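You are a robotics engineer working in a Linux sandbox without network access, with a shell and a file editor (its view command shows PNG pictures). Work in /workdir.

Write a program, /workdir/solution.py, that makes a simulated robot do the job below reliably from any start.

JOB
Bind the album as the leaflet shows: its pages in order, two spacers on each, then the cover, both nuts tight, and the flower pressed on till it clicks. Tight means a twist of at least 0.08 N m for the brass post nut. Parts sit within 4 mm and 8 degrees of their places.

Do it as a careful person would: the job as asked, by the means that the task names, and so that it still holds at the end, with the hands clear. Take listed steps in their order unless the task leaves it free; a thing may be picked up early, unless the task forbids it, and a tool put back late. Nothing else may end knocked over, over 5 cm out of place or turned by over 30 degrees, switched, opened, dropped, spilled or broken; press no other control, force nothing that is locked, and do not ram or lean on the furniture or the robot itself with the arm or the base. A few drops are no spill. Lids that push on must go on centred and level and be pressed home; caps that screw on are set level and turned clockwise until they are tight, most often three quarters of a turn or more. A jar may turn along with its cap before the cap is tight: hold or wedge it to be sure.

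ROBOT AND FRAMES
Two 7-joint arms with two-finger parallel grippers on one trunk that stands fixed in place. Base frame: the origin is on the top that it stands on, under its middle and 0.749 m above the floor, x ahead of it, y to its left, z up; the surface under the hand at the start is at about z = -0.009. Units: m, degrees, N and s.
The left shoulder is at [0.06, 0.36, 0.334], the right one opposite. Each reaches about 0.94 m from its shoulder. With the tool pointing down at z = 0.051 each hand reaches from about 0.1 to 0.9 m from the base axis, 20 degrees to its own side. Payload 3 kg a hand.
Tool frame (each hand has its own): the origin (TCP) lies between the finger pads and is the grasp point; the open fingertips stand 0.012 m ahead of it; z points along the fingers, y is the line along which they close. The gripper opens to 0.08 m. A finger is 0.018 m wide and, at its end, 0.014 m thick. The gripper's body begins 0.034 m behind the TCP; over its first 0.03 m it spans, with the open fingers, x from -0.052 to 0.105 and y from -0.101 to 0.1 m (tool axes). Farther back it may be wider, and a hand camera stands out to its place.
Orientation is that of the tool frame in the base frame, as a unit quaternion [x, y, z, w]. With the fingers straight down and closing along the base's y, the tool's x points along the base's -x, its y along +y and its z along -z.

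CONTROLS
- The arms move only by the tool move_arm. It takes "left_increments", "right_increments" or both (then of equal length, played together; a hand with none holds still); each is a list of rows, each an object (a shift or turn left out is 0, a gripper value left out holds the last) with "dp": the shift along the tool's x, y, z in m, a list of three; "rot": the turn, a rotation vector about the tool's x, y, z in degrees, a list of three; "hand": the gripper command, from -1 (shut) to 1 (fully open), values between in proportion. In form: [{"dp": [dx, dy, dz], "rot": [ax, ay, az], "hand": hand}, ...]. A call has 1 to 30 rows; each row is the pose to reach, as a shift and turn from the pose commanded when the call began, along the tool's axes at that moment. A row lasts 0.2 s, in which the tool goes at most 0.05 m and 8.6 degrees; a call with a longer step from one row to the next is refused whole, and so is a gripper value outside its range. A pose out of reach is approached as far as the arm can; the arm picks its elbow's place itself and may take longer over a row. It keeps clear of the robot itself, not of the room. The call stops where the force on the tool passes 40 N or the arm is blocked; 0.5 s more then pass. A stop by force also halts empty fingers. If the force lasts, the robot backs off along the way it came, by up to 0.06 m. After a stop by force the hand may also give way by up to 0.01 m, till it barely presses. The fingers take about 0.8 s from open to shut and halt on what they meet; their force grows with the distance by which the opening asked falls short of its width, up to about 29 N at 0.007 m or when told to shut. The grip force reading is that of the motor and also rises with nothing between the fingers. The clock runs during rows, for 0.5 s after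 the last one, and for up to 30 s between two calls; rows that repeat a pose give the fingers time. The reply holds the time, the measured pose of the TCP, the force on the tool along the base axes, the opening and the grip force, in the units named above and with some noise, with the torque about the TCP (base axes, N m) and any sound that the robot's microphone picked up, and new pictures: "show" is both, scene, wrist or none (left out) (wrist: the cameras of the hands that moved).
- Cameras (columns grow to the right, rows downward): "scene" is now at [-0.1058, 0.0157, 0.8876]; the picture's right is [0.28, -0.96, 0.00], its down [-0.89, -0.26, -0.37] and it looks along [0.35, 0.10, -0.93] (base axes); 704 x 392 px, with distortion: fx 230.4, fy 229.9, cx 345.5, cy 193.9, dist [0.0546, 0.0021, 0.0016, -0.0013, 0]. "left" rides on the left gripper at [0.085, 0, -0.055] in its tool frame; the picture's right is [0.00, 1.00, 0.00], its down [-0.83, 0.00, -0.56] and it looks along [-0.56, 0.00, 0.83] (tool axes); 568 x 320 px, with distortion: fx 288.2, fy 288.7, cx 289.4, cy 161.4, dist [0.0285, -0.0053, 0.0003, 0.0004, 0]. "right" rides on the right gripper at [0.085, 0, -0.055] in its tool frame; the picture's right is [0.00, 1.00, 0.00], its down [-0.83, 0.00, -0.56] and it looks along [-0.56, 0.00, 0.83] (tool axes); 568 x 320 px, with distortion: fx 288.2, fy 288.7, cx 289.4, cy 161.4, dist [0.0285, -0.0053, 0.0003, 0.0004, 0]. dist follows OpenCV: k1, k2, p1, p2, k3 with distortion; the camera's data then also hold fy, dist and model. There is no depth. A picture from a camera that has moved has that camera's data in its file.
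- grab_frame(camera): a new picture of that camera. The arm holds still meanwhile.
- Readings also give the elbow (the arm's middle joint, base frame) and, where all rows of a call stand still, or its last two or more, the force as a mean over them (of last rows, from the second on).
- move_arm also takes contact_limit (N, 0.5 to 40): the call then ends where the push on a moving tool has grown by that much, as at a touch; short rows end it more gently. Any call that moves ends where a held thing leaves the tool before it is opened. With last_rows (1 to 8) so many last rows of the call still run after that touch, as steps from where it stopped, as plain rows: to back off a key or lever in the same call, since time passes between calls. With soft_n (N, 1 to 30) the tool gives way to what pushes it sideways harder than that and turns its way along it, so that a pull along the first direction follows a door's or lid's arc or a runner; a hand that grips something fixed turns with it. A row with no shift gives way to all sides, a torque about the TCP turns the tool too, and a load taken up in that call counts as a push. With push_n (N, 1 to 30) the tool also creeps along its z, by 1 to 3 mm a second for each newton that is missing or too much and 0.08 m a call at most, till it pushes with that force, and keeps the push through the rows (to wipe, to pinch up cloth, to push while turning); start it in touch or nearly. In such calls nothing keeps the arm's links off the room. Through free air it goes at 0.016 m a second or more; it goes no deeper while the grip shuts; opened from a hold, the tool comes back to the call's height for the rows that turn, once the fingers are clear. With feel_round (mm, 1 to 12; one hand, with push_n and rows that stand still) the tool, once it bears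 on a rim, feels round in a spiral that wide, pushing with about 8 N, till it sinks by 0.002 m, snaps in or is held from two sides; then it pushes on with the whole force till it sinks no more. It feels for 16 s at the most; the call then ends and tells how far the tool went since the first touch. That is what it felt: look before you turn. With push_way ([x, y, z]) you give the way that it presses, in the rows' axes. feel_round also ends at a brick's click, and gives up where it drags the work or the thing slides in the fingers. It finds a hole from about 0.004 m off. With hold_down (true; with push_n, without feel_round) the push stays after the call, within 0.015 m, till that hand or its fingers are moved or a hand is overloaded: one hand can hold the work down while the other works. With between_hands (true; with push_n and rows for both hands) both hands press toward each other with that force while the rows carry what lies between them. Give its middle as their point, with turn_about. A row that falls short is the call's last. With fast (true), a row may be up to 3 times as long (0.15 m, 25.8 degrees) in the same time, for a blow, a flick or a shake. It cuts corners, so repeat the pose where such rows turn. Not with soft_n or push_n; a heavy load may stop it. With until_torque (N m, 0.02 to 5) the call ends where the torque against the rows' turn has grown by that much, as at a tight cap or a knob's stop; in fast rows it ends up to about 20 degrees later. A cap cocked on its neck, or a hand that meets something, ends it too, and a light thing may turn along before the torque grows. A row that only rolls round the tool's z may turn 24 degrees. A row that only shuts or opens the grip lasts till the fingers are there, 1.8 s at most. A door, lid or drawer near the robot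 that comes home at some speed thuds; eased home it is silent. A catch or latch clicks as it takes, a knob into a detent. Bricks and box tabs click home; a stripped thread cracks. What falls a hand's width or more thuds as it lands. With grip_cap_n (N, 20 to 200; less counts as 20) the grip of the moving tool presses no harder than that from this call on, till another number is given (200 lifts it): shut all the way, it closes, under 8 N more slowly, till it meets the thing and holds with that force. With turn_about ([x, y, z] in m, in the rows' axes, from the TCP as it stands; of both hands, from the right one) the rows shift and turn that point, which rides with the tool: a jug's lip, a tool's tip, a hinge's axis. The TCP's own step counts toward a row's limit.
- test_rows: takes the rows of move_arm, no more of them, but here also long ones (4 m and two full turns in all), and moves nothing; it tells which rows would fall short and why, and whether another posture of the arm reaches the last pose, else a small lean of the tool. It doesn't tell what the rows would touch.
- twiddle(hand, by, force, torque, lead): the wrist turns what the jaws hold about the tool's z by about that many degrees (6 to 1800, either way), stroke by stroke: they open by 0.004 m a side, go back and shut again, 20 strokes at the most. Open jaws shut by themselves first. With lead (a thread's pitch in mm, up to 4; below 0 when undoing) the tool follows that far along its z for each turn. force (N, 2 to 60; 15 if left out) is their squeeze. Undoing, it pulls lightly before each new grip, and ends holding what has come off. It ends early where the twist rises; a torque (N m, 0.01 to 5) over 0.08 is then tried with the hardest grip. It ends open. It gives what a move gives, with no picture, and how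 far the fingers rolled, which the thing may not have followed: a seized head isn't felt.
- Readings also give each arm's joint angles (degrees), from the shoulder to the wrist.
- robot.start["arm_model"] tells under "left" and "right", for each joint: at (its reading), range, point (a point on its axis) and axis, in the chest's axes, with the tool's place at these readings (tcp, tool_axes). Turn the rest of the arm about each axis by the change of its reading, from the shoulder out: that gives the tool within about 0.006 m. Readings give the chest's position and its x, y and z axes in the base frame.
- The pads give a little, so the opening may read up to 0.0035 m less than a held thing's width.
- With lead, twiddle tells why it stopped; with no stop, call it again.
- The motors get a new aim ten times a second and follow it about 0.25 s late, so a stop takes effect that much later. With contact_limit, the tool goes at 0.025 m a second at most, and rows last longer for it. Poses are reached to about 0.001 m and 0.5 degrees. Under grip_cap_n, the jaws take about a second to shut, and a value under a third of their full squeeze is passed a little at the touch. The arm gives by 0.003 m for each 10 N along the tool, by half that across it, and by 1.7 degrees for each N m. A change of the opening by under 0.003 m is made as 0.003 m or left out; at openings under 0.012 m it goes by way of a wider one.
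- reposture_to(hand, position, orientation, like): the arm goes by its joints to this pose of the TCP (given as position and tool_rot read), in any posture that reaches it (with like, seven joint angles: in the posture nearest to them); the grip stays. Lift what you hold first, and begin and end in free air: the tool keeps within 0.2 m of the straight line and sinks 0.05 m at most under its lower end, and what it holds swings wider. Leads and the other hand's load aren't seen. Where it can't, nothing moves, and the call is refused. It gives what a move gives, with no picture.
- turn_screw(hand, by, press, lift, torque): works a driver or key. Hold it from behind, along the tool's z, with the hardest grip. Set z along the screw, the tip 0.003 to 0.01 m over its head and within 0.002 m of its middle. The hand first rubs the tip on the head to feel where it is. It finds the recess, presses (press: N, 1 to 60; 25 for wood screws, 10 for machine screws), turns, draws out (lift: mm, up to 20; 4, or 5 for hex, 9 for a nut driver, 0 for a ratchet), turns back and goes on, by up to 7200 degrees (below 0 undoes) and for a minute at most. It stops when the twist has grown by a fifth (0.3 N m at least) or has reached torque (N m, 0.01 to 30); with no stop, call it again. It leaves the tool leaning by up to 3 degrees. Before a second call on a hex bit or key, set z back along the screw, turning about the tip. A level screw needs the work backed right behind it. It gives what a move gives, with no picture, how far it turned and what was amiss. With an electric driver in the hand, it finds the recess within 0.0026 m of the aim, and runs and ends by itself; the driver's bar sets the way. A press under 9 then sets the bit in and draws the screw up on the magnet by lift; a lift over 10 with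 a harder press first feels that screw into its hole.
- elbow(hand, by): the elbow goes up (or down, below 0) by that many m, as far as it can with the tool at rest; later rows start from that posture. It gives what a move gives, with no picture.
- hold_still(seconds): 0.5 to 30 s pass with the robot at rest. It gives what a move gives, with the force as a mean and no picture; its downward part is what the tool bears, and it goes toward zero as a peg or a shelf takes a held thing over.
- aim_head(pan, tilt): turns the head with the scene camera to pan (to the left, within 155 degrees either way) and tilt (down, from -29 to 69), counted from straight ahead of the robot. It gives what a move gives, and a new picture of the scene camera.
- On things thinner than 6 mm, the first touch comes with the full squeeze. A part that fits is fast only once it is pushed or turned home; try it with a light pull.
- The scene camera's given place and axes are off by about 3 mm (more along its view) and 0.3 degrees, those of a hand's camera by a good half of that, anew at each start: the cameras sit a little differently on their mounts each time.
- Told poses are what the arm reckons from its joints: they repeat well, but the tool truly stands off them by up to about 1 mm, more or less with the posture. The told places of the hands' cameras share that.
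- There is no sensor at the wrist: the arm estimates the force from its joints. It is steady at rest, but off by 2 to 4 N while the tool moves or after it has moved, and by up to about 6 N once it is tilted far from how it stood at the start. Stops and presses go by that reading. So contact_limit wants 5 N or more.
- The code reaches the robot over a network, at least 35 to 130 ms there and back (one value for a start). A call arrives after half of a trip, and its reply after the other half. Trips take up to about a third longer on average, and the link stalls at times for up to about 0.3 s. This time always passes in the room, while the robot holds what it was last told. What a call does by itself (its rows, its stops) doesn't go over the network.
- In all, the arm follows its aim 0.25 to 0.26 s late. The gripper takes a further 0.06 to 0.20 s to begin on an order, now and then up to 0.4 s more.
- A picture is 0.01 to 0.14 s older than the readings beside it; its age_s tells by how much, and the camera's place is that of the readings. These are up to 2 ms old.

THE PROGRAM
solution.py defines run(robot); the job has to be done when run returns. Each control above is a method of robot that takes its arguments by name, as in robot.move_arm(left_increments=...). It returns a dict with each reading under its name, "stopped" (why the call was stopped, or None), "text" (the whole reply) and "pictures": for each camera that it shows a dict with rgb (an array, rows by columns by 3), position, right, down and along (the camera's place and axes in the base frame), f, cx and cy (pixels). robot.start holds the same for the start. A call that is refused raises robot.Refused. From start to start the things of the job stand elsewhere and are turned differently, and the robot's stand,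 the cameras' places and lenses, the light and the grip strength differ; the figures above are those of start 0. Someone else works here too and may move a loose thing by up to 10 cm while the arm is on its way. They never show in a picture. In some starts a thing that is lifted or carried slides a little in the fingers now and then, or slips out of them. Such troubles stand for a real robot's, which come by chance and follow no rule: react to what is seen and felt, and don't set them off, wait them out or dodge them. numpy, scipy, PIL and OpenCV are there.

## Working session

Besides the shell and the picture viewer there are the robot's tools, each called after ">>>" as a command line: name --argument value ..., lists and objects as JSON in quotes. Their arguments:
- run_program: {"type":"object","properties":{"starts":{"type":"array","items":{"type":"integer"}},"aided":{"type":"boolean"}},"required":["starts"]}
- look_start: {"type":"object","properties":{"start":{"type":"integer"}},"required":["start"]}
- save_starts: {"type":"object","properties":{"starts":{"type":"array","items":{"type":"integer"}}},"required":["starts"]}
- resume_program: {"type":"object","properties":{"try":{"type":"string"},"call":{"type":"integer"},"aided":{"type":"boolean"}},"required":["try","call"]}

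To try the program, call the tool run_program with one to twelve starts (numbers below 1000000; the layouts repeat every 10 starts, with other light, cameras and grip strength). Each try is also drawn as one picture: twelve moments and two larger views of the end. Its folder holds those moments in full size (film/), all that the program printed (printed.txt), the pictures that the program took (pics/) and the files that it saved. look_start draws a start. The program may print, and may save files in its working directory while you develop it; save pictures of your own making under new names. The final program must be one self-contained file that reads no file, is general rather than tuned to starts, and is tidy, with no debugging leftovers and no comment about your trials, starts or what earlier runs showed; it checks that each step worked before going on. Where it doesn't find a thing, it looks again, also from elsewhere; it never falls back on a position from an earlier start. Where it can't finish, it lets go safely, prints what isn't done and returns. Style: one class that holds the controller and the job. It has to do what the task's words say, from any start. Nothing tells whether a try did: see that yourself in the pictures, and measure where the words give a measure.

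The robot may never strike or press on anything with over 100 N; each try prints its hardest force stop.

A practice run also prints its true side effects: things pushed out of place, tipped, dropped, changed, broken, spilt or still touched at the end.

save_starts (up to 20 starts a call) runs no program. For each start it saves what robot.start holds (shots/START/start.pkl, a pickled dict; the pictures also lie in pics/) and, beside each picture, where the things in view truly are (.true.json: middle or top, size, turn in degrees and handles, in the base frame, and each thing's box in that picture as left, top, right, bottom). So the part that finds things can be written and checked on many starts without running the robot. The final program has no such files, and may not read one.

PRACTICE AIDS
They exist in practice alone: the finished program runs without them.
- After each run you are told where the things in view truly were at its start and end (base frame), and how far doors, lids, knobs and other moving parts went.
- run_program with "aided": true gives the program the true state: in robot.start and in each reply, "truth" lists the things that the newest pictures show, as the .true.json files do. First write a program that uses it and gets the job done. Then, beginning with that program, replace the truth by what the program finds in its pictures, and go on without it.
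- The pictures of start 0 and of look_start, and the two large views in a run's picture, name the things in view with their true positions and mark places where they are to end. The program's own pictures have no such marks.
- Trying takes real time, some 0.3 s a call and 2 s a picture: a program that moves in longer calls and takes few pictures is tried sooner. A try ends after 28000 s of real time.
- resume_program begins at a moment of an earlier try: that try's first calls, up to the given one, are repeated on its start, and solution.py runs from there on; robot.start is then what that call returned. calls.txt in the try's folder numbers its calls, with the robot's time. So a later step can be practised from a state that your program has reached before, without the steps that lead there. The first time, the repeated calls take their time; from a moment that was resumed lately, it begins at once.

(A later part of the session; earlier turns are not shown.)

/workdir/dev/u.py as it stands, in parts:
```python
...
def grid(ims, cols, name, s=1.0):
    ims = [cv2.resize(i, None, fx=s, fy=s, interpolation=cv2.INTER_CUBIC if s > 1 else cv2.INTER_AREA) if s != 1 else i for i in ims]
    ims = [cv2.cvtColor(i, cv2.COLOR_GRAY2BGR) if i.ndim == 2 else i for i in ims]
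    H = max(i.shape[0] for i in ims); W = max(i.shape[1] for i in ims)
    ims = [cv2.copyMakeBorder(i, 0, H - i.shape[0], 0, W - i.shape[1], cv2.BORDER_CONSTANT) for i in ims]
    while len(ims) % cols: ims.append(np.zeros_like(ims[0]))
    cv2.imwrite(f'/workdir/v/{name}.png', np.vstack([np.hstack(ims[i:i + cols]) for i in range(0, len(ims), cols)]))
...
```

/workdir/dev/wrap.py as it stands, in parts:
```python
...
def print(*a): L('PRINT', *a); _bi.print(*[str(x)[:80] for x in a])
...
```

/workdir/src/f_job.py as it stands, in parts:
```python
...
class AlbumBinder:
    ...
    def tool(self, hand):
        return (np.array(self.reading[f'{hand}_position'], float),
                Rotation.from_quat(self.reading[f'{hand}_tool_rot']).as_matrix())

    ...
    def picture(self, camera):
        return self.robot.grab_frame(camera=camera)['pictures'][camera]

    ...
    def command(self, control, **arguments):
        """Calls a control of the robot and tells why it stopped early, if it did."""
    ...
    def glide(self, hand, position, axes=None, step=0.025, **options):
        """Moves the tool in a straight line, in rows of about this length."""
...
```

```bash
cd /workdir; sed -n 1,360p src/f_job.py
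```

```text
# ---------------------------------------------------------------------------- the job

HOVER = 0.115  # height of the TCP over the table before it goes down to a thing
PARKED = ring_posture('right', -60, 0.36, 0.38)
# From where a hand looks over the table (bearing, radius, height, lean), and how that changes with setbacks.
SURVEY = np.array([(inward, 0.35, 0.36, 8) for inward in (-45, 10, 60)]
                  + [(inward, 0.27, 0.36, 32) for inward in (55, 0, -60)])
SURVEY_SHIFT = np.array([-8, 0.02, 0, 0])
LEANS = (0, 15, -15, -25, 28, 38, 46, 52, 56)
# Room that an arm keeps from itself, from the other arm and from the furniture.
WIDE_BERTH, CLOSE_BERTH = np.array([0.055, 0.05, 0.025]), np.array([0.024, 0.04, 0.004])
# Where a hole is tried in turn until it takes its pin.
SEARCH = [rot_z(turn) @ (radius, 0, 0) for radius, step in ((0, 360), (0.0016, 60), (0.003, 36))
          for turn in range(0, 360, step)]
# The turns against the board in which a part may be put on.
SEAT_TURNS = {**dict.fromkeys(SHEETS, (0,)), **dict.fromkeys(('spacer', 'nut'), (0, -25, 25, 180, 155, 205)),
              'flower': (-90, 90)}
TOUCH, PRESS = 7, 30  # N
GIVE = 0.0004  # by which a hand backs off after a touch
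TIGHT, THREAD_PITCH = 0.14, 0.9  # N m, mm
SURE = 0.88  # the score from which a sighted thing is taken for real
TRIES = 8


class AlbumBinder:
    """Drives the robot and binds the album. A step that goes wrong raises RuntimeError and is tried again."""

    def __init__(self, robot):
        self.robot = robot
        self.reading = robot.start
        self.mount_errors = {}
        self.table = 0.0
        self.touches = []  # heights at which the fingers have felt the table
        self.board = None  # its pose, at the height of the table
        self.pile = BOARD_FACE  # height of the album so far, up to the top of the last sheet's handle
        self.room = list(MAST)
        self.steps = list(binding_steps())
        self.done = 0
        self.things = []  # the loose parts
        self.hold = None
        self.clicked = False
        self.setbacks = 0  # in the present step
        self.in_doubt = False  # whether a part may be elsewhere than listed
        self.brought = False  # whether the present step's part has been on its way to the album
        self.misses = []  # poses at which a closer look found nothing
        self.dice = np.random.default_rng(0)

    # ------------------------------------------------------------------------ readings and plain moves

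    def joints(self, hand):
        return np.array(self.reading[f'{hand}_joint angles'], float)

    def tool(self, hand):
        return (np.array(self.reading[f'{hand}_position'], float),
                Rotation.from_quat(self.reading[f'{hand}_tool_rot']).as_matrix())

    def gap(self, hand):
        return self.reading[f'{hand}_finger_gap']

    def picture(self, camera):
        return self.robot.grab_frame(camera=camera)['pictures'][camera]

    def look(self, hand):
        return make_view(self.picture(hand), self.gap(hand), self.mount_errors[hand])

    def look_twice(self, hand):
        """A view from a step to the roomier side, and one from where the hand is."""
        position, axes = self.tool(hand)
        sides = position + np.outer((-0.05, 0.05), axes[:, 1])
        joints = follow(hand, np.tile(self.joints(hand), (2, 1)), sides, axes)
        room = np.c_[self.spare_room(hand, joints, self.room) - CLOSE_BERTH, joint_room(joints) / 200].min(1)
        self.glide(hand, sides[room.argmax()], axes)
        aside = self.look(hand)
        self.glide(hand, position, axes)
        return [aside, self.look(hand)]

    def command(self, control, **arguments):
        """Calls a control of the robot and tells why it stopped early, if it did."""
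        self.reading = getattr(self.robot, control)(**arguments)
        stopped = self.reading['stopped']
        self.clicked |= any(sound in str(self.reading.get('heard')) for sound in ('snap', 'click'))
        if self.hold and ('left the' in (stopped or '') or self.gap(self.hold.hand) < 0.005):
            kind, self.hold = self.hold.kind, None
            raise RuntimeError(f'the {kind} slipped out of the fingers')
        return stopped

    def glide(self, hand, position, axes=None, step=0.025, **options):
        """Moves the tool in a straight line, in rows of about this length."""
        start, start_axes = self.tool(hand)
        shift = (position - start) @ start_axes
        turn = np.zeros(3) if axes is None else turn_between(start_axes, axes)
        count = int(np.clip(np.ceil(max(length(shift) / step, length(turn) / 6)), 1, 30))
        rows = [{'dp': (share * shift).tolist(), 'rot': (share * turn).tolist()}
                for share in np.arange(1, count + 1) / count]
        return self.command('move_arm', **{f'{hand}_increments': rows}, **options)

    def carry(self, pose, **options):
        return self.glide(self.hold.hand, *tool_for(self.hold, pose), **options)

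    def reach(self, hold, pose, **options):
        """Glides to where the hold takes a thing at this pose. Next to its own foot an arm stays a little short."""
        position, axes = tool_for(hold, pose)
        for _ in range(6):
            stopped = self.glide(hold.hand, position, axes, **options)
            if stopped or 'out of reach' not in self.reading['text']:
                return stopped
            back = self.tool(hold.hand)[0] - axes[:, 2] * (0.0025, 0.0025, 0)
            self.glide(hold.hand, back)
            position[:2] = back[:2]
        raise RuntimeError(f'the arm does not get to the {hold.kind}')

    def set_gap(self, hand, gap):
        self.command('move_arm', **{f'{hand}_increments': [{'hand': float(2 * gap / FULL_GAP - 1)}]})

    def hover_over(self, position, axes):
        """Where the tool waits above a place: straight up at first, then back along the fingers."""
        rise = self.table + HOVER - position[2]
        return position + up(min(rise, 0.03)) + axes[:, 2] / axes[2, 2] * max(rise - 0.03, 0)

    def rise(self, hand):
        position, axes = self.tool(hand)
        hover = self.hover_over(position, axes)
        if length((hover - position)[:2]) > 0.005:
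            self.glide(hand, position + up(0.03), step=0.01)
        if hover[2] > position[2] + 0.005:
            self.glide(hand, hover, step=0.02)

    def let_go(self):
        hold, self.hold = self.hold, None
        self.set_gap(hold.hand, GRIPS[hold.kind][0] + 2 * SIDE_ROOM)
        self.rise(hold.hand)

    # ------------------------------------------------------------------------ ways for the arms

    def solids(self):
        """The furniture, the table and the album as far as it is bound."""
        if self.board is None:
            return self.room
        return self.room + [block(raised(self.board, -0.1), (3, 3, 0.096))] + self.album(self.pile)

    def album(self, height):
        return ([block(self.board, JIG), block(self.board, (*SIZE['board'][:2], height))]
                + [block(shifted(self.board, hole), (0.006, 0.006, POST_TOP)) for hole in HOLES])

    def spare_room(self, hand, joints, solids, other_joints=PARKED):
        """For each posture, the distance of the arm from itself, from the other arm and from the solids."""
        balls, others = ball_middles(hand, joints), ball_middles(OTHER[hand], other_joints)
        return np.c_[least_gap(balls, SWINGING & (LINK >= 5), balls, LINK <= 2),
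                     least_gap(balls, SWINGING, others, LINK >= 0),
                     (distance_to(solids, balls[:, SWINGING]) - RADIUS[SWINGING]).min(1)]

    def room_on_the_way(self, hand, joints):
        """The same beyond the wide berth, and that of the fingers with what they hold."""
        points = finger_points(self.gap(hand))
        if self.hold and self.hold.hand == hand:
            points = np.vstack([points, on(self.hold.grip, underside(self.hold.kind)) @ tool_axes(0, self.hold.lean)])
        origins, axes = link_frames(hand, joints)
        points = origins[:, 7:] + points @ axes[:, 7].transpose(0, 2, 1)
        free = np.minimum(distance_to(self.solids() + FEET, points), points[..., 2] - self.table - 0.03)
        spare = self.spare_room(hand, joints, self.solids(), self.joints(OTHER[hand]))
        return np.c_[spare - WIDE_BERTH, free.min(1) - 0.02]

    def route(self, hand, goal):
        """The postures through which an arm gets to the goal, by straight moves of its joints."""
        ends = np.array([self.joints(hand), goal])
        least = np.minimum(0, self.room_on_the_way(hand, ends).min(0)) - 0.004
        nodes = np.vstack([ends, stepping_stones(hand, ends)])
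        nodes = nodes[(self.room_on_the_way(hand, nodes) > least).all(1)]
        effort = 40 + length((nodes[:, None] - nodes) * (1, 1, 1, 1, 0.5, 0.5, 0.3))
        effort *= 1 + self.setbacks * self.dice.random(effort.shape)

        def is_free(first, last):
            joints = np.linspace(first, last, 3 + int(np.abs(last - first).max() / 3))
            way = link_frames(hand, joints)[0][:, 7]
            return (length(way - np.linspace(way[0], way[-1], len(way))).max() < 0.17
                    and way[:, 2].min() > min(way[0, 2], way[-1, 2]) - 0.04
                    and (self.room_on_the_way(hand, joints) > least).all())

        queue, reached = [(0, 0, [0])], set()
        while queue:
            _, cost, path = heapq.heappop(queue)
            if path[-1] in reached or len(path) > 1 and not is_free(*nodes[path[-2:]]):
                continue
            if path[-1] == 1:
                return nodes[path[1:]]
            reached.add(path[-1])
            for node in set(range(len(nodes))) - reached:
                further = cost + effort[path[-1], node]
                heapq.heappush(queue, (further + (node != 1) * effort[node, 1], further, path + [node]))
        raise RuntimeError(f'the {hand} arm has no free way')

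    def swing(self, hand, joints, short=False):
        """Moves an arm to a posture by its joints. A refused swing is made in short parts, and those by rows."""
        position, axes = (part[0, 7] for part in link_frames(hand, joints))
        try:
            stopped = self.command('reposture_to', hand=hand, position=position.tolist(), like=joints.tolist(),
                                   orientation=Rotation.from_matrix(axes).as_quat().tolist())
        except self.robot.Refused:
            stopped = (self.glide(hand, position, axes) if short else
                       any(self.swing(hand, part, True) for part in np.linspace(self.joints(hand), joints, 9)[1:]))
        return stopped or length(self.tool(hand)[0] - position) > 0.02

    def travel(self, hand, goal):
        """Takes an arm to a posture through free air."""
        if np.abs(goal - self.joints(hand)).max() > 3 and any(self.swing(hand, one) for one in self.route(hand, goal)):
            raise RuntimeError(f'the {hand} arm was stopped on its way')

    def park(self, hand):
        self.travel(hand, PARKED)

    def go_to(self, way):
        self.park(OTHER[way.hold.hand])
        self.travel(way.hold.hand, way.joints)

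    def way_to(self, hold, pose, neighbours=None):
        """The posture from which the hand gets down to a thing at this pose, with its cost; None if there is none.

        Without neighbours to keep the fingers clear of, the pose is one on the album."""
        position, axes = tool_for(hold, pose)
        free, solids = 0.02, self.room
        if neighbours is not None:
            corners = position + np.vstack([HEELS, finger_points(GRIPS[hold.kind][0] + 2 * SIDE_ROOM)]) @ axes.T
            free, solids = min(free, distance_to(neighbours, corners).min()), self.solids()
        if free < 0.002:
            return None
        hover = self.hover_over(position, axes)
        above = postures(hold.hand, hover, axes)[:60]
        above = above[(self.spare_room(hold.hand, above, solids) > WIDE_BERTH).all(1)] if len(above) else above
        below, cost = above, awkwardness(above) + 100 * (0.02 - free)
        stages = [(point, axes) for point in (*np.linspace(hover, position + up(0.03), 3)[1:], position - up(TIP_ROOM))]
        if hold.kind == 'nut' and neighbours is None:
            stages += [(position, axes @ rot_z(turn)) for turn in (25, 50, 75)]
        for stage in stages:
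            if not len(above):
                return None
            below = follow(hold.hand, below, *stage)
            spare = (self.spare_room(hold.hand, below, solids) - CLOSE_BERTH).min(1)
            good = (spare > 0) & (joint_room(below) > 1.5)
            above, below, cost = above[good], below[good], (cost + 30 * np.maximum(0.02 - spare, 0))[good]
        if not len(above):
            return None
        return SimpleNamespace(hold=hold, pose=pose, joints=above[cost.argmin()], cost=cost.min())

    def neighbours(self, kind, pose):
        """The solids around a thing that lies at this pose, but for those that it lies in."""
        parts = [(thing.kind, thing.pose) for thing in self.things if 0 < length((thing.pose - pose)[:2]) < 0.2]
        parts += [(bound, shifted(self.board, place)) for _, bound, place in self.steps[:self.done][-4:]]
        solids = self.album(self.pile - HANDLE_HEIGHT) + [solid for part in parts for solid in blocks_of(*part)]
        handle = on(pose, handle_of(kind) + up(HANDLE_HEIGHT / 2))
        return self.room + [solid for solid in solids if distance_to([solid], handle) > 0]

    def ways_to_take(self, kind, pose, holds):
        neighbours = self.neighbours(kind, pose)
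        turns = range(0, 360, GRIPS[kind][1]) if kind in SMALL_PARTS else (0,)
        return [way for hold in holds for turn in turns if (way := self.way_to(hold, turned(pose, turn), neighbours))]

    # ------------------------------------------------------------------------ finding things

    def unfold(self):
        """Takes both hands from where they start up to their parking places."""
        for hand in HANDS:
            x, y, z = self.tool(hand)[0]
            self.glide(hand, np.array([x, y, max(z, 0.33)]), step=0.04)
            self.glide(hand, np.array([min(x, 0.44), y, 0.36]), step=0.04)
        for hand in sorted(HANDS, key=lambda side: abs(self.joints(side)[0])):
            self.travel(hand, np.r_[0, PARKED[1:]])
            self.park(hand)

    def survey(self):
        """Looks over the table with both hands and lists the loose parts."""
        views = []
        for hand in HANDS:
            self.rise(hand)
            self.park(hand)
        for hand in HANDS:
            self.set_gap(hand, FULL_GAP)
            pictures = []
            for stop in SURVEY + self.setbacks // 2 * SURVEY_SHIFT:
                self.travel(hand, ring_posture(hand, *stop))
                pictures.append(self.picture(hand))
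            self.park(hand)
            self.mount_errors[hand] = mount_error_of(pictures)
            views += [make_view(picture, FULL_GAP, self.mount_errors[hand]) for picture in pictures]
        if self.board is None:
            self.find_workplace(views)
        self.things, self.in_doubt = [], False
        self.list_sheets(views)
        self.list_small_parts(views)
        self.clear_album()

    def missing(self, kind):
        """How many more loose parts of a kind are needed than are listed."""
        return (sum(step[1] == kind for step in self.steps[self.done:])
                - sum(thing.kind == kind for thing in self.things))

    def keep(self, views, found, least):
        """Lists as many of the sighted things as are missing: those that the views agree on best."""
        sheets = [solid for thing in self.things for solid in blocks_of(thing.kind, thing.pose)]
        things = [thing for thing in found if self.missing(thing.kind)]
        for thing in things:
            thing.pose, thing.score = agreement(views, thing.kind, thing.pose)
            thing.score -= 0.06 * sum(length((thing.pose - miss)[:2]) < 0.01 for miss in self.misses)
            if on(thing.pose, underside(thing.kind))[:, 2].max() < self.table + 0.006:
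                thing.pose = level(np.r_[thing.pose[:2], self.table], thing.pose[3])
        for thing in sorted(things, key=lambda thing: 0.1 * (distance_to(sheets, thing.pose[:3]) < 0.002) - thing.score):
            loose = thing.kind in SHEETS or length((on(self.board, HOLES) - thing.pose[:3])[:, :2]).min() > 0.008
            if loose and thing.score > least and self.missing(thing.kind):
                self.things.append(thing)

    def list_sheets(self, views):
        """Looks for the sheets on the table, and for those that aren't there on top of other things."""
        for height in (0, 0.025, 0.05, 0.07):
            kinds = [kind for kind in SHEETS if self.missing(kind)]
            found = merged(one for view in views if kinds for one in find_sheets(view, kinds, self.table + height))
            self.keep(views, [thing for thing in found if thing.kind != 'cover' or self.done
                              or length((thing.pose - self.board)[:2]) > 0.03], 0.6)

    def list_small_parts(self, views):
        """Looks for the small parts on the table and, after a setback, on the jig and the album too."""
        album = self.album(self.pile)

        def on_table(point):
            return point[0] > -0.1 and distance_to(self.room + FEET + album, point + up(0.004)) > 0

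        def on_album(point):
            return distance_to(album, point) < 0.002

        levels = [(0, on_table)]
        if self.setbacks:
            levels += [(BOARD_FACE, on_album), (JIG[2], on_album), (self.pile - HANDLE_HEIGHT, on_album)]
        self.keep(views, merged(one for height, possible in levels for view in views
                                for one in find_small_parts(view, self.table + height, possible) if one[2] > 0.7), 0.7)

    def find_workplace(self, views):
        """Finds the table's height, the board in its jig and the leaflet, and sets the bounds of the work."""
        pages = merged(one for view in views for one in find_sheets(view, PAGES, self.table))
        if not pages:
            raise RuntimeError('no page is in view')
        self.table = np.median([fit(views, page.kind, outline_of(page.kind), page.pose,
                                    (0.005, 0.005, 0.008, 1))[0][2] for page in pages])
        teal = merged(one for view in views
                      for one in find_sheets(view, ['board'], self.table + BOARD_FACE - SIZE['board'][2]))
        covers = [one[1] for view in views for one in find_sheets(view, ['cover'], self.table) if one[2] > 0.6]
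        boards = [thing.pose for thing in teal if all(length((thing.pose - cover)[:2]) > 0.05 for cover in covers)]
        if not boards:
            raise RuntimeError('the back board is not in view')
        board = level(np.r_[boards[0][:2], self.table], wrap(boards[0][3] + 90, 180) - 90)
        self.command('aim_head', pan=0, tilt=66)
        leaflet = find_leaflet(make_view(self.reading['pictures']['scene']), views, board)
        self.board, self.room = board, MAST + surroundings(board, leaflet)

    def confirm(self, views, kind, listed, doubt):
        """Where exactly a thing lies that should be near this pose; the last of the views is the closest."""
        pose = listed
        if pose[2] > self.table + 0.002:
            tilt = 2 * (kind in SHEETS)
            spread = (doubt, doubt, 0.001 * (kind in SHEETS or len(views) > 1), tilt, tilt, tilt)
            pose, _ = fit(views, kind, outline_of(kind), pose, spread)
        pose, steps = locate(views[-1:], kind, pose, doubt)
        if np.isnan(steps).mean() > 0.65:
```

```bash
cd /workdir; sed -n 361,720p src/f_job.py
```

```text
            return listed
        if support(steps, 0.1) < 0.65 or length((pose - listed)[:2]) > 7 * doubt:
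            self.misses.append(listed)
            raise RuntimeError(f'the {kind} is no longer where it was')
        return pose

    def find_seated(self, delivery, rise):
        """The pose of a part that sits in its place, or at most this much higher; None if none does."""
        hand, kind, seat = delivery.hold.hand, delivery.hold.kind, delivery.pose
        self.go_to(delivery)
        if kind == 'spacer':  # it hides the page's colour, which shows between the posts
            view, between = self.look(hand), shifted(self.board, HOLES.mean(0) + up(seat[2] - self.table))
            return seat if length(ring_tone(view, seat, 0.006) - ring_tone(view, between, 0.006)) > 0.7 else None
        pose, steps = locate(self.look_twice(hand), kind, raised(seat, rise / 2), 0.0015, 0.001 + rise / 3)
        off = pose - seat
        return pose if support(steps, 0.15) > 0.6 and length(off[:2]) < 0.006 and -0.004 < off[2] < 0.005 + rise else None

    def free_post_length(self):
        return np.clip(POST_TOP - self.pile - 0.001, 0.005, 0.03)

    def measure_board(self, hand):
        """Takes the empty hand over the posts and sets the board's pose by them."""
        middle = HOLES.mean(0)
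        above = on(self.board, middle + up(HOVER))
        found = np.vstack([postures(hand, above + rot_z(yaw) @ (0.035, 0, 0), tool_axes(yaw, lean))[:20]
                           for yaw in self.board[3] + np.array([0, 180]) for lean in (0, 10)])
        found = found[(self.spare_room(hand, found, self.solids()) > WIDE_BERTH).all(1)]
        self.park(OTHER[hand])
        self.travel(hand, found[awkwardness(found).argmin()])
        pose = find_pins(self.look_twice(hand), shifted(self.board, middle + up(POST_TOP)), HOLES - middle,
                         self.free_post_length())
        self.board = level(np.r_[on(pose, -middle)[:2], self.table], pose[3])

    def examine(self, view):
        """Measures how the thing sits in the fingers. Tells whether it sits well, and much as it did before."""
        hold = self.hold
        turn = tool_axes(0, hold.lean) @ view.tool_axes.T
        local = SimpleNamespace(**{**vars(view), 'position': turn @ (view.position - view.tcp), 'axes': view.axes @ turn.T})
        spread = {'spacer': (0.0015, 0.0003), 'nut': (0.0015, 0.0003),
                  'flower': (0.001, 0.0003, 0, 8)}.get(hold.kind, (0.002, 0.001, 0.002, 2, 3, 1))
        outline = outline_of(hold.kind)
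        grip, steps = fit([local], 'any' if hold.kind == 'flower' else hold.kind, outline, hold.grip, spread)
        slide, hold.grip = length((grip - hold.grip)[:3]), grip
        if hold.kind == 'nut' and abs(fit([local], 'nut', outline, grip, (0.001, 0, 0, 0, 5))[0][4]) > 8:
            return False
        return support(steps, 0.1) > 0.55 and (hold.kind in SHEETS or slide < 0.002)

    def check_hold(self, view):
        if not self.examine(view):
            raise RuntimeError(f'the {self.hold.kind} has slid in the fingers')

    # ------------------------------------------------------------------------ fetching things

    def note_table(self, height):
        self.touches.append(height)
        change = np.median(self.touches) - self.table
        self.table += change
        self.board = raised(self.board, change)
        for thing in self.things:
            thing.pose = raised(thing.pose, change)

    def pick(self, way):
        hold, pose = way.hold, way.pose
        hand, kind = hold.hand, hold.kind
        self.go_to(way)
        self.things = [thing for thing in self.things if length((thing.pose - pose)[:2]) > 0]
        self.set_gap(hand, GRIPS[kind][0] + 2 * SIDE_ROOM)
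        views = [self.look(hand)]
        pose = self.confirm(views, kind, pose, 0.003)
        self.glide(hand, *tool_for(hold, shifted(pose, up(0.03))))
        views.append(self.look(hand))
        if not self.grasp(hold, self.confirm(views, kind, pose, 0.001)):
            raise RuntimeError(f'the fingers did not get the {kind}')

    def grasp(self, hold, pose):
        """Feels down for what the thing lies on, shuts the fingers and rises. Tells whether they got it."""
        hand, kind, gap = hold.hand, hold.kind, self.gap(hold.hand)
        if self.reach(hold, shifted(pose, up(0.003)), step=0.004, contact_limit=TOUCH + 2):
            raise RuntimeError(f'the fingers met something above the {kind}')
        touched = self.reach(hold, shifted(pose, up(-0.008)), step=0.001, contact_limit=TOUCH)
        error = self.tool(hand)[0][2] - GIVE + TIP_ROOM - tool_for(hold, pose)[0][2]
        if touched and abs(pose[2] - self.table) < 0.002:
            self.note_table(pose[2] + error)
        pose = raised(pose, error)
        self.reach(hold, pose)
        self.set_gap(hand, 0)
        if abs(self.gap(hand) - GRIPS[kind][0] + 0.0015) > 0.003:
            self.set_gap(hand, gap)
        else:
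            self.hold = make_hold(hand, kind, hold.turn, hold.lean)
            self.hold.grip[2] += tool_for(hold, pose)[0][2] - self.tool(hand)[0][2]
            if hold.turn == hold.lean == 0:
                self.examine(self.look(hand))
        self.rise(hand)
        return self.hold is not None

    def feel_for_spacer(self):
        """Feels for a missing spacer at the corners of the arms' base plates, which can hide so low a thing."""
        for corner in PLATE_CORNERS:
            if way := self.choose('spacer', [level(corner + up(self.table))]):
                self.go_to(way)
                self.set_gap(way.hold.hand, 0.045)
                self.glide(way.hold.hand, *tool_for(way.hold, raised(way.pose, 0.03)))
                if self.grasp(way.hold, way.pose):
                    return self.free_hands()

    def set_down(self, wanted):
        """Lays the held thing on a free place from which it can be taken with one of the wanted holds."""
        hold = self.hold
        yaws = range(0, 360, 30) if hold.kind in SHEETS else (0,)
        poses = np.array([(x, self.board[1] + y, self.table, yaw, 0, 0) for x in np.arange(0.1, 0.62, 0.025)
                          for y in np.arange(-0.45, 0.46, 0.025) for yaw in yaws])
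        solids = self.room + FEET + [block(self.board, np.add(JIG, 0.06))]
        solids += [one for thing in self.things for one in blocks_of(thing.kind, thing.pose)]
        free = distance_to(solids, poses[:, None, :3] + underside(hold.kind) @ axes_of(poses).transpose(0, 2, 1)).min(1)
        reach = np.min([np.abs(length(poses[:, :2] - (MIRROR[one.hand] @ FOOT)[:2]) - 0.45) for one in wanted], 0)
        cost = (length(poses[:, :3] - self.tool(hold.hand)[0]) - 8 * np.minimum(free, 0.045)
                + 8 * np.maximum(reach - 0.1, 0))
        for rank, pose in enumerate(poses[free > 0.015][np.argsort(cost[free > 0.015])]):
            ways = [way for way in self.ways_to_take(hold.kind, pose, [hold]) if way.cost < 2.5 + rank / 200]
            if ways and any(way.cost < 1.5 + rank / 200 for way in self.ways_to_take(hold.kind, pose, wanted)):
                break
        else:
            raise RuntimeError(f'there is no free place for the {hold.kind}')
        way = min(ways, key=self.effort)
        self.go_to(way)
        self.carry(raised(way.pose, 0.03))
        self.carry(raised(way.pose, 0.003), step=0.004, contact_limit=TOUCH + 2)
        self.carry(raised(way.pose, -0.003), step=0.001, contact_limit=TOUCH)
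        self.let_go()
        self.things.append(SimpleNamespace(kind=hold.kind, pose=way.pose, score=1.0))

    def effort(self, way):
        hand = way.hold.hand
        return way.cost + np.abs(way.joints - self.joints(hand)).max() / 300 + self.setbacks * self.dice.random()

    def choose(self, kind, poses, wanted=()):
        """The best way to take one of these things, if any: with a wanted hold, unless another is much easier."""
        options = [(self.effort(way), way) for pose in poses for way in self.ways_to_take(kind, pose, wanted)]
        turns = range(0, 360, GRIPS[kind][1]) if kind in SHEETS else (0,)
        for lean in LEANS:
            weak_grip = (lean == max(LEANS)) * (2 if kind in SHEETS else 0.1)
            detour = 2.5 + abs(lean) / 40 + weak_grip
            if all(effort > detour for effort, _ in options):
                holds = [make_hold(hand, kind, turn, lean) for hand in HANDS for turn in turns]
                options += [(self.effort(way) + detour, way) for pose in poses
                            for way in self.ways_to_take(kind, pose, holds)]
        return min(options, key=lambda option: option[0])[1] if options else None

    def clear_album(self):
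        """Moves aside the parts that the growing album would put out of reach."""
        for thing in [one for one in self.things if one.score > SURE and length((one.pose - self.board)[:2]) < 0.2]:
            pile, self.pile = self.pile, FULL_PILE
            hemmed_in = not self.choose(thing.kind, [thing.pose])
            self.pile = pile
            if hemmed_in and (way := self.choose(thing.kind, [thing.pose])):
                self.pick(way)
                self.set_down([make_hold(hand, thing.kind) for hand in HANDS])

    def deliveries(self, kind, place):
        """For each hand that can, its best way to put a part in its place; the best of them first."""
        seats = [turned(shifted(self.board, place), turn) for turn in SEAT_TURNS[kind]]
        ways = sorted((way for hand in HANDS for seat in seats if (way := self.way_to(make_hold(hand, kind), seat))),
                      key=lambda way: way.cost)
        if not ways:
            raise RuntimeError('no arm reaches its place')
        return ways[:1] + [way for way in ways if way.hold.hand != ways[0].hold.hand and way.cost < ways[0].cost + 1.5][:1]

    def sure_things(self, kind):
        return [thing for thing in self.things if thing.kind == kind and thing.score > SURE]

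    def candidates(self, kind):
        """Groups of poses of things of a kind, in the order to take them.

        First come those on sheets, then those beside the growing album, and unsure ones last."""
        sure = [thing.pose for thing in self.sure_things(kind)]
        sheets = [block(thing.pose, SIZE[thing.kind]) for thing in self.things if thing.kind in SHEETS]
        return ([pose for pose in sure if distance_to(sheets + self.album(self.pile), pose[:3]) < 0.002],
                [pose for pose in sure if distance_to(self.album(self.pile), pose[:3]) < 0.06], sure,
                [thing.pose for thing in self.things if thing.kind == kind])

    def fetch(self, kind, deliveries):
        """Gets a thing of this kind into a hand and brings it over its place; returns the delivery that was used.

        A thing that can't be taken as it must be held is first laid down elsewhere."""
        wanted = [delivery.hold for delivery in deliveries]
        for _ in range(3):
            way = next(filter(None, (self.choose(kind, poses, wanted) for poses in self.candidates(kind))), None)
            if not way:
                raise RuntimeError(f'no {kind} is within reach')
            for delivery in deliveries:
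                if delivery.hold is way.hold:
                    if kind in SHEETS:
                        self.measure_board(way.hold.hand)
                    self.pick(way)
                    self.brought = True
                    self.go_to(delivery)
                    return delivery
            self.pick(way)
            self.set_down(wanted)
        raise RuntimeError(f'the {kind} can not be held as it must be')

    # ------------------------------------------------------------------------ binding

    def aim_at(self, delivery, place):
        """The pose at which the held part just meets the tips of the posts or the stud that it goes on."""
        hand, kind = self.hold.hand, self.hold.kind
        if kind in SHEETS:
            self.check_hold(self.look(hand))
            return raised(self.board, POST_TOP)
        views = self.look_twice(hand)
        self.check_hold(views[-1])
        top, free = (COVER_FACE + STUD_HEIGHT, STUD_HEIGHT) if kind == 'flower' else (POST_TOP, self.free_post_length())
        tip = find_pins(views, shifted(self.board, np.r_[place[:2], top]), [up(0)], free)
        return level(np.r_[tip[:2], self.table + top], delivery.pose[3])

    def set_on(self, aim):
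        """Lowers the held part gently at a pose; tells how far below it its holes have got."""
        hold = self.hold
        for height in (0.012, 0.007, 0.003):  # each step corrects the last
            self.carry(raised(aim, height), step=0.008)
        self.carry(raised(aim, -0.0065), step=0.001, contact_limit=TOUCH)
        self.check_hold(self.look(hold.hand))
        position, axes = self.tool(hold.hand)
        hole = on(hold.grip, HOLES.mean(0) * (hold.kind in SHEETS))
        return aim[2] - (position + axes @ tool_axes(0).T @ hole)[2]

    def thread(self, delivery, place):
        """Lowers the held sheet or spacer over the posts and lets it go."""
        hold, top = self.hold, self.aim_at(delivery, place)
        for miss in SEARCH:
            if self.set_on(shifted(top, miss)) > 0.004:
                break
            self.glide(hold.hand, self.tool(hold.hand)[0] + up(0.012))
        else:
            raise RuntimeError('it does not go over the post')
        lowest = max(tool_for(hold, shifted(self.board, place))[0][2], top[2] - (0.038 if hold.kind in SHEETS else PALM - 0.003))
        self.glide(hold.hand, np.r_[self.tool(hold.hand)[0][:2], lowest], step=0.004, contact_limit=2 * TOUCH)
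        self.let_go()

    def start_nut(self, delivery, place):
        """Sets the held nut on its post and gives it a first turn."""
        self.set_on(self.aim_at(delivery, place))
        hand, self.hold = self.hold.hand, None
        self.command('twiddle', hand=hand, by=300, lead=THREAD_PITCH, torque=TIGHT)
        self.rise(hand)

    def tighten_nut(self, delivery, pose):
        """Takes the started nut anew, in its very middle, and turns it until it is tight."""
        hand = delivery.hold.hand
        self.set_gap(hand, GRIPS['nut'][0] + 2 * SIDE_ROOM)
        position, axes = tool_for(delivery.hold, raised(pose, TIP_ROOM))
        self.glide(hand, position + up(0.015), axes)
        self.glide(hand, position, axes, step=0.004, contact_limit=TOUCH + 2)
        if not any('twist' in (self.command('twiddle', hand=hand, by=1800, lead=THREAD_PITCH, torque=TIGHT) or '')
                   for _ in range(4)):
            raise RuntimeError('it does not come tight')
        self.rise(hand)
        if self.find_seated(delivery, 0) is None:
            raise RuntimeError('it is not down on the cover')

    def set_flower(self, delivery, place):
        """Sets the held flower on the stud, which is looked for anew after a miss, since the cover has some play."""
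        hand, self.clicked = self.hold.hand, False
        for miss in SEARCH[:7]:
            if self.set_on(shifted(self.aim_at(delivery, place), miss * 0.7)) > 0.002 or self.clicked:
                return self.let_go()
            self.rise(hand)
        raise RuntimeError('it does not go on the stud')

    def press_flower(self, delivery, pose):
        """Presses the flower home with the shut fingers, unless it has clicked already."""
        hand = delivery.hold.hand
        if not self.clicked:
            self.set_gap(hand, 0)
            top = pose[:3] + up(SIZE['flower'][2] + FINGERTIP)
            self.glide(hand, top + up(0.004), step=0.008)
            self.glide(hand, top - up(0.018), step=0.0008, contact_limit=PRESS)
            self.rise(hand)
        if not self.clicked:
            raise RuntimeError('it has not clicked')

    def add(self, kind, place):
        """Puts a part in its place, sees that it is there and makes it fast."""
        put, fasten = {'nut': (self.start_nut, self.tighten_nut),
                       'flower': (self.set_flower, self.press_flower)}.get(kind, (self.thread, None))
        rise = POST_TOP - COVER_FACE if kind == 'nut' else 0
        delivery = self.deliveries(kind, place)[0]
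        pose = self.find_seated(delivery, rise) if self.in_doubt and self.brought else None
        if pose is None:
            self.brought = False
            if self.in_doubt:
                self.survey()
            if kind == 'spacer' and self.setbacks % 3 == 2 and not self.sure_things(kind):
                self.feel_for_spacer()
            delivery = self.fetch(kind, self.deliveries(kind, place))
            delivery.pose = turned(shifted(self.board, place), delivery.pose[3] - self.board[3])
            put(delivery, place)
            pose = self.find_seated(delivery, rise)
            if pose is None:
                raise RuntimeError('it is not in its place')
        if fasten:
            fasten(delivery, pose)
        if kind in SHEETS:
            self.pile += SIZE[kind][2] + HANDLE_HEIGHT
        self.done += 1

    def free_hands(self):
        """Lifts both hands clear of the work and lays down what is held."""
        for hand in HANDS:
            self.rise(hand)
        if self.hold:
            self.set_down([make_hold(hand, self.hold.kind) for hand in HANDS])

    def get_ready(self):
        if not self.mount_errors:
            self.unfold()
        self.survey()

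    def withdraw(self):
        for hand in HANDS:
            self.park(hand)

    def persist(self, name, action, *arguments):
        """Tries an action, each time with free hands, and tells whether it worked."""
        self.in_doubt = self.brought = False
        for self.setbacks in range(TRIES):
            try:
                self.free_hands()
                action(*arguments)
                return True
            except (RuntimeError, self.robot.Refused) as trouble:
                print(f'Trouble with {name}: {trouble}')
                self.in_doubt |= self.hold is None
        return False

    def bind(self):
        if self.persist('the first look', self.get_ready):
            for name, kind, place in self.steps:
                if not self.persist(name, self.add, kind, place):
                    break
        if not self.persist('clearing the hands', self.withdraw) and self.hold:
            hand = self.hold.hand
            self.glide(hand, self.tool(hand)[0] - up(HOVER), step=0.004, contact_limit=TOUCH)
            self.let_go()
        left = [name for name, _, _ in self.steps[self.done:]]
        print('Not done: ' + ', '.join(left) if left else 'The album is bound.')


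def run(robot):
    AlbumBinder(robot).bind()
```

```bash
cd /workdir; W=260 ./lg 020_34 98 118; cat runs/020_start34/printed.txt | tail -20; ls runs/020_start34 runs/020_start34/pics | tail -30
```

```text
 #98 grab_frame left
 fit yellow [ 201.12 417.5 -2.31 -132.62 0. 0. ] d [ 0. 0.85 -0. -0.04 0. 0. ] sup 0.89/0.81 vis 0.85 med 0.67
 #99 left {n: 5, dp: [0.1, 1.1, 108.0]} t 187.8 [175.2 386.2 47.1] F [2.4, -1.4, -1.2] T -0.15 gap 0.0375 q [ -6 11 -6 168 1 52 -1] 
 #100 grab_frame left
 fit yellow [ 198.64 419.57 -2.31 -125.7 0. 0. ] d [-2.48 2.06 0. 6.93 0. 0. ] sup 0.00/0.00 vis 0.14 med 0.00
 #101 left {cl: 9, n: 8, dp: [-22.2, -0.4, 17.5]} t 188.7 [174.8 386.2 46.8] F [2.1, -1.7, -1.2] T -0.17 gap 0.0375 q [ -6 12 -6 168 1 52 -1] TEXT left hand out of reach, approached as far as the arm can: row 1 (row 1: the arm would meet the robots body; short
 #102 left {n: 1, dp: [-1.2, 0.0, -1.6]} t 189.5 [177. 386.4 46.6] F [1.3, -1.7, -0.8] T -0.16 gap 0.0375 q [ -6 12 -6 168 1 52 -1] 
 #103 left {cl: 9, n: 7, dp: [-21.7, 0.1, 17.3]} t 190.4 [177. 386.3 44.4] F [0.1, -1.3, -1.3] T -0.1 gap 0.0375 q [ -6 12 -5 168 1 52 -1] TEXT left hand out of reach, approached as far as the arm can: row 2 (row 2: the arm would meet the robots body; short by
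 #104 left {n: 1, dp: [-1.2, 0.0, -1.6]} t 191.2 [179.1 387.2 44.4] F [0.6, -1.2, -1.0] T -0.13 gap 0.0375 q [ -6 12 -6 168 1 52 -1] 
 #105 left {cl: 9, n: 7, dp: [-19.9, -0.6, 15.9]} t 193.2 [179.1 386.6 19.2] F [0.3, 0.0, 1.1] T -0.01 gap 0.0375 q [ -6 19 -5 166 2 47 -2] 
 #106 left {cl: 7, n: 13, dp: [-6.5, 0.1, 10.1]} t 195.4 [177.8 386.7 15.7] F [1.3, 0.1, 0.1] T -0.1 gap 0.0375 q [ -6 20 -5 166 3 46 -3] TEXT left hand out of reach, approached as far as the arm can: row 8 (row 8: the arm would meet the robots body; short by 
 #107 left {n: 1, dp: [-1.2, 0.0, -1.6]} t 196.1 [179.6 386.5 15.5] F [1.4, -0.3, -0.3] T -0.17 gap 0.0375 q [ -6 20 -4 165 3 47 -3] 
 #108 left {cl: 7, n: 8, dp: [-6.2, 0.6, 4.5]} t 197.7 [179.8 386.3 13.9] F [1.3, -1.1, 1.3] T -0.23 gap 0.0375 q [ -6 21 -4 165 3 46 -3] STOP stopped in row 5 the force on the tool changed by as much as was asked; the commanded pose now lies on the rows line,
 #109 left {n: 1, dp: [3.7, 0.5, 3.0]} t 198.5 [178.1 386.5 14. ] F [1.4, -0.6, -0.7] T -0.22 gap 0.0375 q [ -6 21 -5 165 2 46 -2] 
 #110 left {n: 1, hand: -1.0} t 199.7 [178.1 386.5 14. ] F [1.5, -0.8, -0.9] T -0.25 gap 0.0259 q [ -6 21 -5 165 2 46 -2] 
 #111 left {n: 3, dp: [23.6, 0.2, -18.5]} t 201.6 [178.1 386.5 44. ] F [2.0, -1.4, -1.7] T -0.31 gap 0.0259 q [ 25 15 -31 168 12 53 -10] 
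 #112 left {n: 6, dp: [0.2, -0.2, -111.3]} t 202.6 [221.1 394.9 78.8] F [1.3, 0.6, -0.6] T 0.07 gap 0.0 q [ 25 9 -35 162 5 63 -5] STOP stopped in row 4 the held thing left the tool; the commanded pose is now the measured one
RESULT the yellow slipped out of the fingers
 #113 left {n: 2, dp: [23.6, 0.1, -24.7]} t 203.6 [225.4 396.4 112.5] F [0.9, -0.7, -1.3] T -0.1 gap 0.0 q [ 25 0 -37 162 -1 70 0] 
END 203.6 73.153706228
013_left.json
013_left.png
015_left.json
015_left.png
018_left.json
018_left.png
020_left.json
020_left.png
022_left.json
022_left.png
025_left.json
025_left.png
029_right.json
029_right.png
032_right.json
032_right.png
034_right.json
034_right.png
036_right.json
036_right.png
039_right.json
039_right.png
041_right.json
041_right.png
043_scene.json
043_scene.png
116_left.json
116_left.png
118_left.json
118_left.png
```

```bash
cd /workdir; cat mk.sh; cat dev/wrap.py; cat dev/x1.py; cat lg pp; grep -c "slipped" runs/015_start*/printed.txt
```

```text
#!/bin/bash
# mk.sh final | dev [extra files]
cd /workdir; cat src/[a-f]_*.py > solution.py
if [ "$1" = dev ]; then shift; cat dev/wrap.py "$@" >> solution.py; fi
python -c "import ast;ast.parse(open('solution.py').read())"; wc -l solution.py


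# ======================= dev only
import time as _time, traceback as _tb, pickle as _pk, builtins as _bi
_log = open('log.txt', 'w')
np.set_printoptions(suppress=True, linewidth=220, precision=4, legacy='1.25')
def L(*a): _bi.print(*a, file=_log, flush=True)
def print(*a): L('PRINT', *a); _bi.print(*[str(x)[:80] for x in a])
def mm(p): return np.r_[np.asarray(p[:3]) * 1000, p[3:]].round(2)
_fit, _judge = fit, judge
_verbose = [False]
def fit(views, kind, outline, pose, spread):
    p, s = _fit(views, kind, outline, pose, spread)
    if _verbose[0]: L('   fit', kind, mm(p), 'd', mm(p - pose), 'sup %.2f/%.2f vis %.2f med %.2f' % (support(s, .1), support(s, .4), np.isfinite(s).mean(), np.nanmedian(s) if np.isfinite(s).any() else 0))
    return p, s
def judge(*a, **k):
    r = _judge(*a, **k)
    if _verbose[0]: L('   judge', a[1], '%.2f' % r[1])
    return r
class Spy:
    def __init__(s, robot): s.r = robot; s.n = 0; s.start = robot.start; s.Refused = robot.Refused
    def __getattr__(s, name):
        def call(**k):
            s.n += 1
            h = k.get('hand') or k.get('camera') or ('left' if 'left_increments' in k else 'right')
            try: r = getattr(s.r, name)(**k)
            except s.Refused as e: L(f'  #{s.n} REFUSED', name, h, np.round(k.get('like', [])), np.round(k.get('position', []), 3), e); raise
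            if name in ('grab_frame', 'test_rows'): L(f'  #{s.n}', name, h); return r
            ex = {a: b for a, b in k.items() if a not in ('hand', 'position', 'orientation', 'like') and 'increments' not in a}
            rows = k.get(h + '_increments')
            if rows: ex['n'] = len(rows); ex.update({a: (np.array(b) * (1000 if a == 'dp' else 1)).round(1).tolist() for a, b in rows[-1].items()})
            other = [l for l in r['text'].split('\n') if not l.startswith(('stops so far', 'time', 'left_', 'right_', 'chest', 'head', 'left joints', 'right joints'))]
            L(f'  #{s.n}', name, h, ex, 't', r['time'], (np.array(r[h + '_position']) * 1000).round(1), 'F', r[h + '_force'], 'T', r[h + '_wrist_torque'][2], 'gap', r[h + '_finger_gap'], 'q', np.round(r[h + '_joint angles']).astype(int), ('TEXT ' + ' | '.join(other)) if other else '', ('STOP ' + r['stopped']) if r['stopped'] else '')
            return r
        return call
class Dev(AlbumBinder):
    def survey(s):
        _verbose[0] = False; L('SURVEY begins'); s.t0 = _time.process_time(); AlbumBinder.survey(s)
    def clear_album(s):
        _verbose[0] = True
        L('SURVEY cpu %.1f' % (_time.process_time() - s.t0), 'table', s.table, 'board', mm(s.board), {h: mm(e) for h, e in s.mount_errors.items()})
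        for t in s.things: L('    thing', t.kind, mm(t.pose), '%.2f' % t.score)
        AlbumBinder.clear_album(s)
    def save(s):
        _pk.dump({k: v for k, v in vars(s).items() if k not in ('robot', 'reading')}, open(f'state_{s.robot.n}.pkl', 'wb'))
def _trace(name):
    f = getattr(Dev, name)
    def g(s, *a, **k):
        def show(x):
            if hasattr(x, 'joints'): return f'{x.hold.hand} {x.hold.kind} turn {x.hold.turn} lean {x.hold.lean} {mm(x.pose)} cost {x.cost:.2f}'
            return mm(x) if isinstance(x, np.ndarray) else x if isinstance(x, (str, float, int)) else ''
        L(name.upper(), *[show(x) for x in a], f'[call {s.robot.n} t {s.reading["time"]} cpu {_time.process_time():.0f}]')
        if name == 'add': s.save()
        r = f(s, *a, **k)
        if isinstance(r, (float, bool, np.bool_)) or name == 'find_seated' and r is None: L('  ', name, '->', r)
        return r
    setattr(Dev, name, g)
for _n in dir(Dev):
    if _n in ('add', 'pick', 'set_down', 'set_on', 'find_seated', 'examine', 'measure_board', 'let_go', 'tighten_nut', 'press_flower', 'turn_over'): _trace(_n)
def run(robot):
    d = Dev(Spy(robot))
    try:
        if 'experiment' in globals(): _verbose[0] = True; experiment(d)
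        else: d.bind()
    except Exception: L(_tb.format_exc()); _bi.print(_tb.format_exc()[-300:])
    L('END', d.reading['time'], _time.process_time())
def experiment(d):
    d.get_ready()
    if len(d.sure_things('spacer'))<10:
        L('FEEL'); d.feel_for_spacer(); L('FELT',len(d.sure_things('spacer')))
    for t in list(d.things):
        if min(length((on(t.pose,handle_of(t.kind))-MIRROR[h]@FOOT)[:2]) for h in HANDS)>.135: continue
        wanted=[w.hold for w in d.deliveries(t.kind,[s for s in d.steps if s[1]==t.kind][-1][2])]
        w=d.choose(t.kind,[t.pose],wanted)
        if w is None: L('NOWAY',t.kind,mm(t.pose)); continue
        try: d.pick(w); d.set_down(wanted); L('RESULT ok')
        except (RuntimeError,d.robot.Refused) as e: L('RESULT',e); d.free_hands()
#!/bin/bash
# lg run fromcall tocall
awk -v a=$2 -v b=$3 '/^  #/{n=substr($1,2)+0} n>=a&&n<=b' /workdir/runs/${1/_/_start}/log.txt | sed "s/'//g; s/move_arm //; s/contact_limit/cl/; s/reposture_to/rep/; s/TEXT stopped.*STOP/STOP/; s/, rot: \[-\?0\.[0-9], -\?0\.[0-9], -\?0\.[0-9]\]//; s/  */ /g; s/(.... \?. \?hand): //" | cut -c1-${W:-200}
#!/usr/bin/env python3
# pp run n1 n2 ... : grid of the program's pictures -> v/a.png
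import sys,glob,cv2,numpy as np,os
sys.path.insert(0,'/workdir/dev'); from u import grid,picpath
ims=[]; run=None
for a in sys.argv[1:]:
    if '_' in a: run=a; continue
    f=picpath(run,int(a))
    im=cv2.imread(f); im=(255*(im/255.)**.8).astype(np.uint8); cv2.putText(im,f'{run} {a}',(4,16),0,.55,(255,255,255),2); ims.append(im)
cols=int(os.environ.get('C',min(3,len(ims)))); grid(ims,cols,'a',float(os.environ.get('S',0.75)))
runs/015_start30/printed.txt:1
runs/015_start31/printed.txt:0
runs/015_start32/printed.txt:1
runs/015_start33/printed.txt:0
runs/015_start34/printed.txt:0
runs/015_start35/printed.txt:0
runs/015_start36/printed.txt:0
runs/015_start37/printed.txt:0
runs/015_start38/printed.txt:0
runs/015_start39/printed.txt:2
runs/015_start42/printed.txt:0
runs/015_start46/printed.txt:1
```

```bash
cd /workdir; cat > dev/x2.py <<'EOF'
def experiment(d):
    d.picture('left')
    d.command('aim_head', pan=55, tilt=60)
    p, a = d.tool('left')
    for k in range(4):
        d.glide('left', d.tool('left')[0] - a[:, 2] * 0.012, step=0.006)
        d.picture('left')
    d.picture('scene')
EOF
./mk.sh dev dev/x2.py; grep -n "^11[01]\|^ *11[01]" runs/020_start34/calls.txt | head; sed -n 1,3p runs/020_start34/calls.txt
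```

```text
1468 solution.py
110:110 199.7 s move_arm
111:111 201.6 s move_arm
1 1.0 s move_arm
2 1.7 s move_arm
3 2.7 s move_arm
```

>>> resume_program --try "020_start34" --call 111

```text
start 34: the program ran to its end; ended at 208 s after 11 calls; force stops 0; side effects: none; picture: runs/021_start34/film.png
truly, at the start (base frame, m): pink album page middle [0.521, 0.648, 0.002], turned -137.0 degrees; green album page middle [0.537, -0.149, 0.002], turned 161.0 degrees; orange album page middle [0.341, 0.494, 0.002], turned -88.0 degrees; teal front cover middle [0.392, 0.031, 0.003], turned -81.0 degrees; brass post nut middle [0.136, -0.179, 0.003], turned 79.0 degrees; brass post nut middle [0.184, 0.302, 0.003], turned 5.0 degrees; white flower middle [0.34, -0.249, 0.002], turned 49.0 degrees; album leaflet middle [0.612, 0.297, 0.13], turned -87.0 degrees; teal back board middle [0.351, 0.243, 0.034], turned -90.0 degrees
truly, at the end (base frame, m): pink album page middle [0.521, 0.648, 0.002], turned -137.0 degrees; brown spacer middle [0.193, 0.076, 0.001], turned 57.0 degrees; yellow album page middle [0.207, 0.425, 0.002], turned -131.0 degrees; brown spacer middle [0.286, -0.02, 0.001], turned -108.0 degrees; green album page middle [0.537, -0.149, 0.002], turned 161.0 degrees; blue album page middle [0.141, 0.68, 0.002], turned -30.0 degrees; brown spacer middle [0.3, 0.089, 0.001], turned 24.0 degrees; brown spacer middle [0.235, 0.28, 0.001], turned 53.0 degrees; brown spacer middle [0.28, -0.059, 0.001], turned -169.0 degrees; teal front cover middle [0.392, 0.031, 0.003], turned -81.0 degrees; brass post nut middle [0.136, -0.179, 0.003], turned 79.0 degrees; brass post nut middle [0.185, 0.302, 0.003], turned 5.0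 degrees; white flower middle [0.34, -0.249, 0.002], turned 49.0 degrees; teal back board middle [0.351, 0.243, 0.034], turned -90.0 degrees; teal shadow case middle [0.353, -0.727, 0.027], turned -90.0 degrees; album leaflet middle [0.612, 0.297, 0.13], turned -87.0 degrees
```

```bash
cd /workdir; cat runs/021_start34/log.txt | cut -c1-220; ls runs/021_start34/pics | grep png; python3 - <<'EOF'
import sys,glob,cv2,numpy as np
sys.path.insert(0,'/workdir/dev'); from u import grid
fs=sorted(glob.glob('/workdir/runs/021_start34/pics/*.png'))
fs=[f for f in fs if int(f.split('/')[-1][:3])>100][-9:]
print(fs)
ims=[cv2.resize(cv2.imread(f),(568,320)) for f in fs]
grid(ims,3,'a',0.9)
EOF
```

```text
  #1 grab_frame left
  #2 aim_head right {'pan': 55, 'tilt': 60} t 203.4 [ 239.7 -672.1  379.8] F [0.4, 0.6, 0.4] T 0.1 gap 0.0459 q [-58 -36  -2 145  -1  70   1]  
  #3 move_arm left {'n': 3, 'dp': [-0.0, -0.0, -12.0], 'rot': [0.0, 0.0, 0.0]} t 204.6 [186.2 388.4  50. ] F [-2.2, -0.6, -5.6] T -0.02 gap 0.0259 q [ 25  14 -32 167  10  55  -8]  
  #4 grab_frame left
  #5 move_arm left {'n': 3, 'dp': [-0.0, -0.0, -12.0], 'rot': [0.0, 0.0, 0.0]} t 205.9 [196.5 390.2  59.1] F [1.5, -0.8, -1.7] T -0.19 gap 0.0 q [ 25  12 -33 165   8  57  -7] TEXT stopped in row 3 (left hand): the held t
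  #6 grab_frame left
  #7 move_arm left {'n': 3, 'dp': [-0.0, -0.0, -12.0], 'rot': [0.0, 0.0, 0.0]} t 207.1 [205.9 391.8  66.3] F [0.5, -0.5, -0.5] T -0.11 gap 0.0 q [ 25  11 -34 164   7  60  -6]  
  #8 grab_frame left
  #9 move_arm left {'n': 3, 'dp': [-0.0, -0.0, -12.0], 'rot': [0.0, 0.0, 0.0]} t 208.3 [215.3 394.   73.8] F [0.3, -0.8, -0.7] T -0.14 gap 0.0 q [ 25  10 -34 163   6  62  -5]  
  #10 grab_frame left
  #11 grab_frame scene
END 208.3 0.485877937
134_left.png
135_scene.png
137_left.png
139_left.png
141_left.png
143_left.png
144_scene.png
['/workdir/runs/021_start34/pics/134_left.png', '/workdir/runs/021_start34/pics/135_scene.png', '/workdir/runs/021_start34/pics/137_left.png', '/workdir/runs/021_start34/pics/139_left.png', '/workdir/runs/021_start34/pics/141_left.png', '/workdir/runs/021_start34/pics/143_left.png', '/workdir/runs/021_start34/pics/144_scene.png']
```

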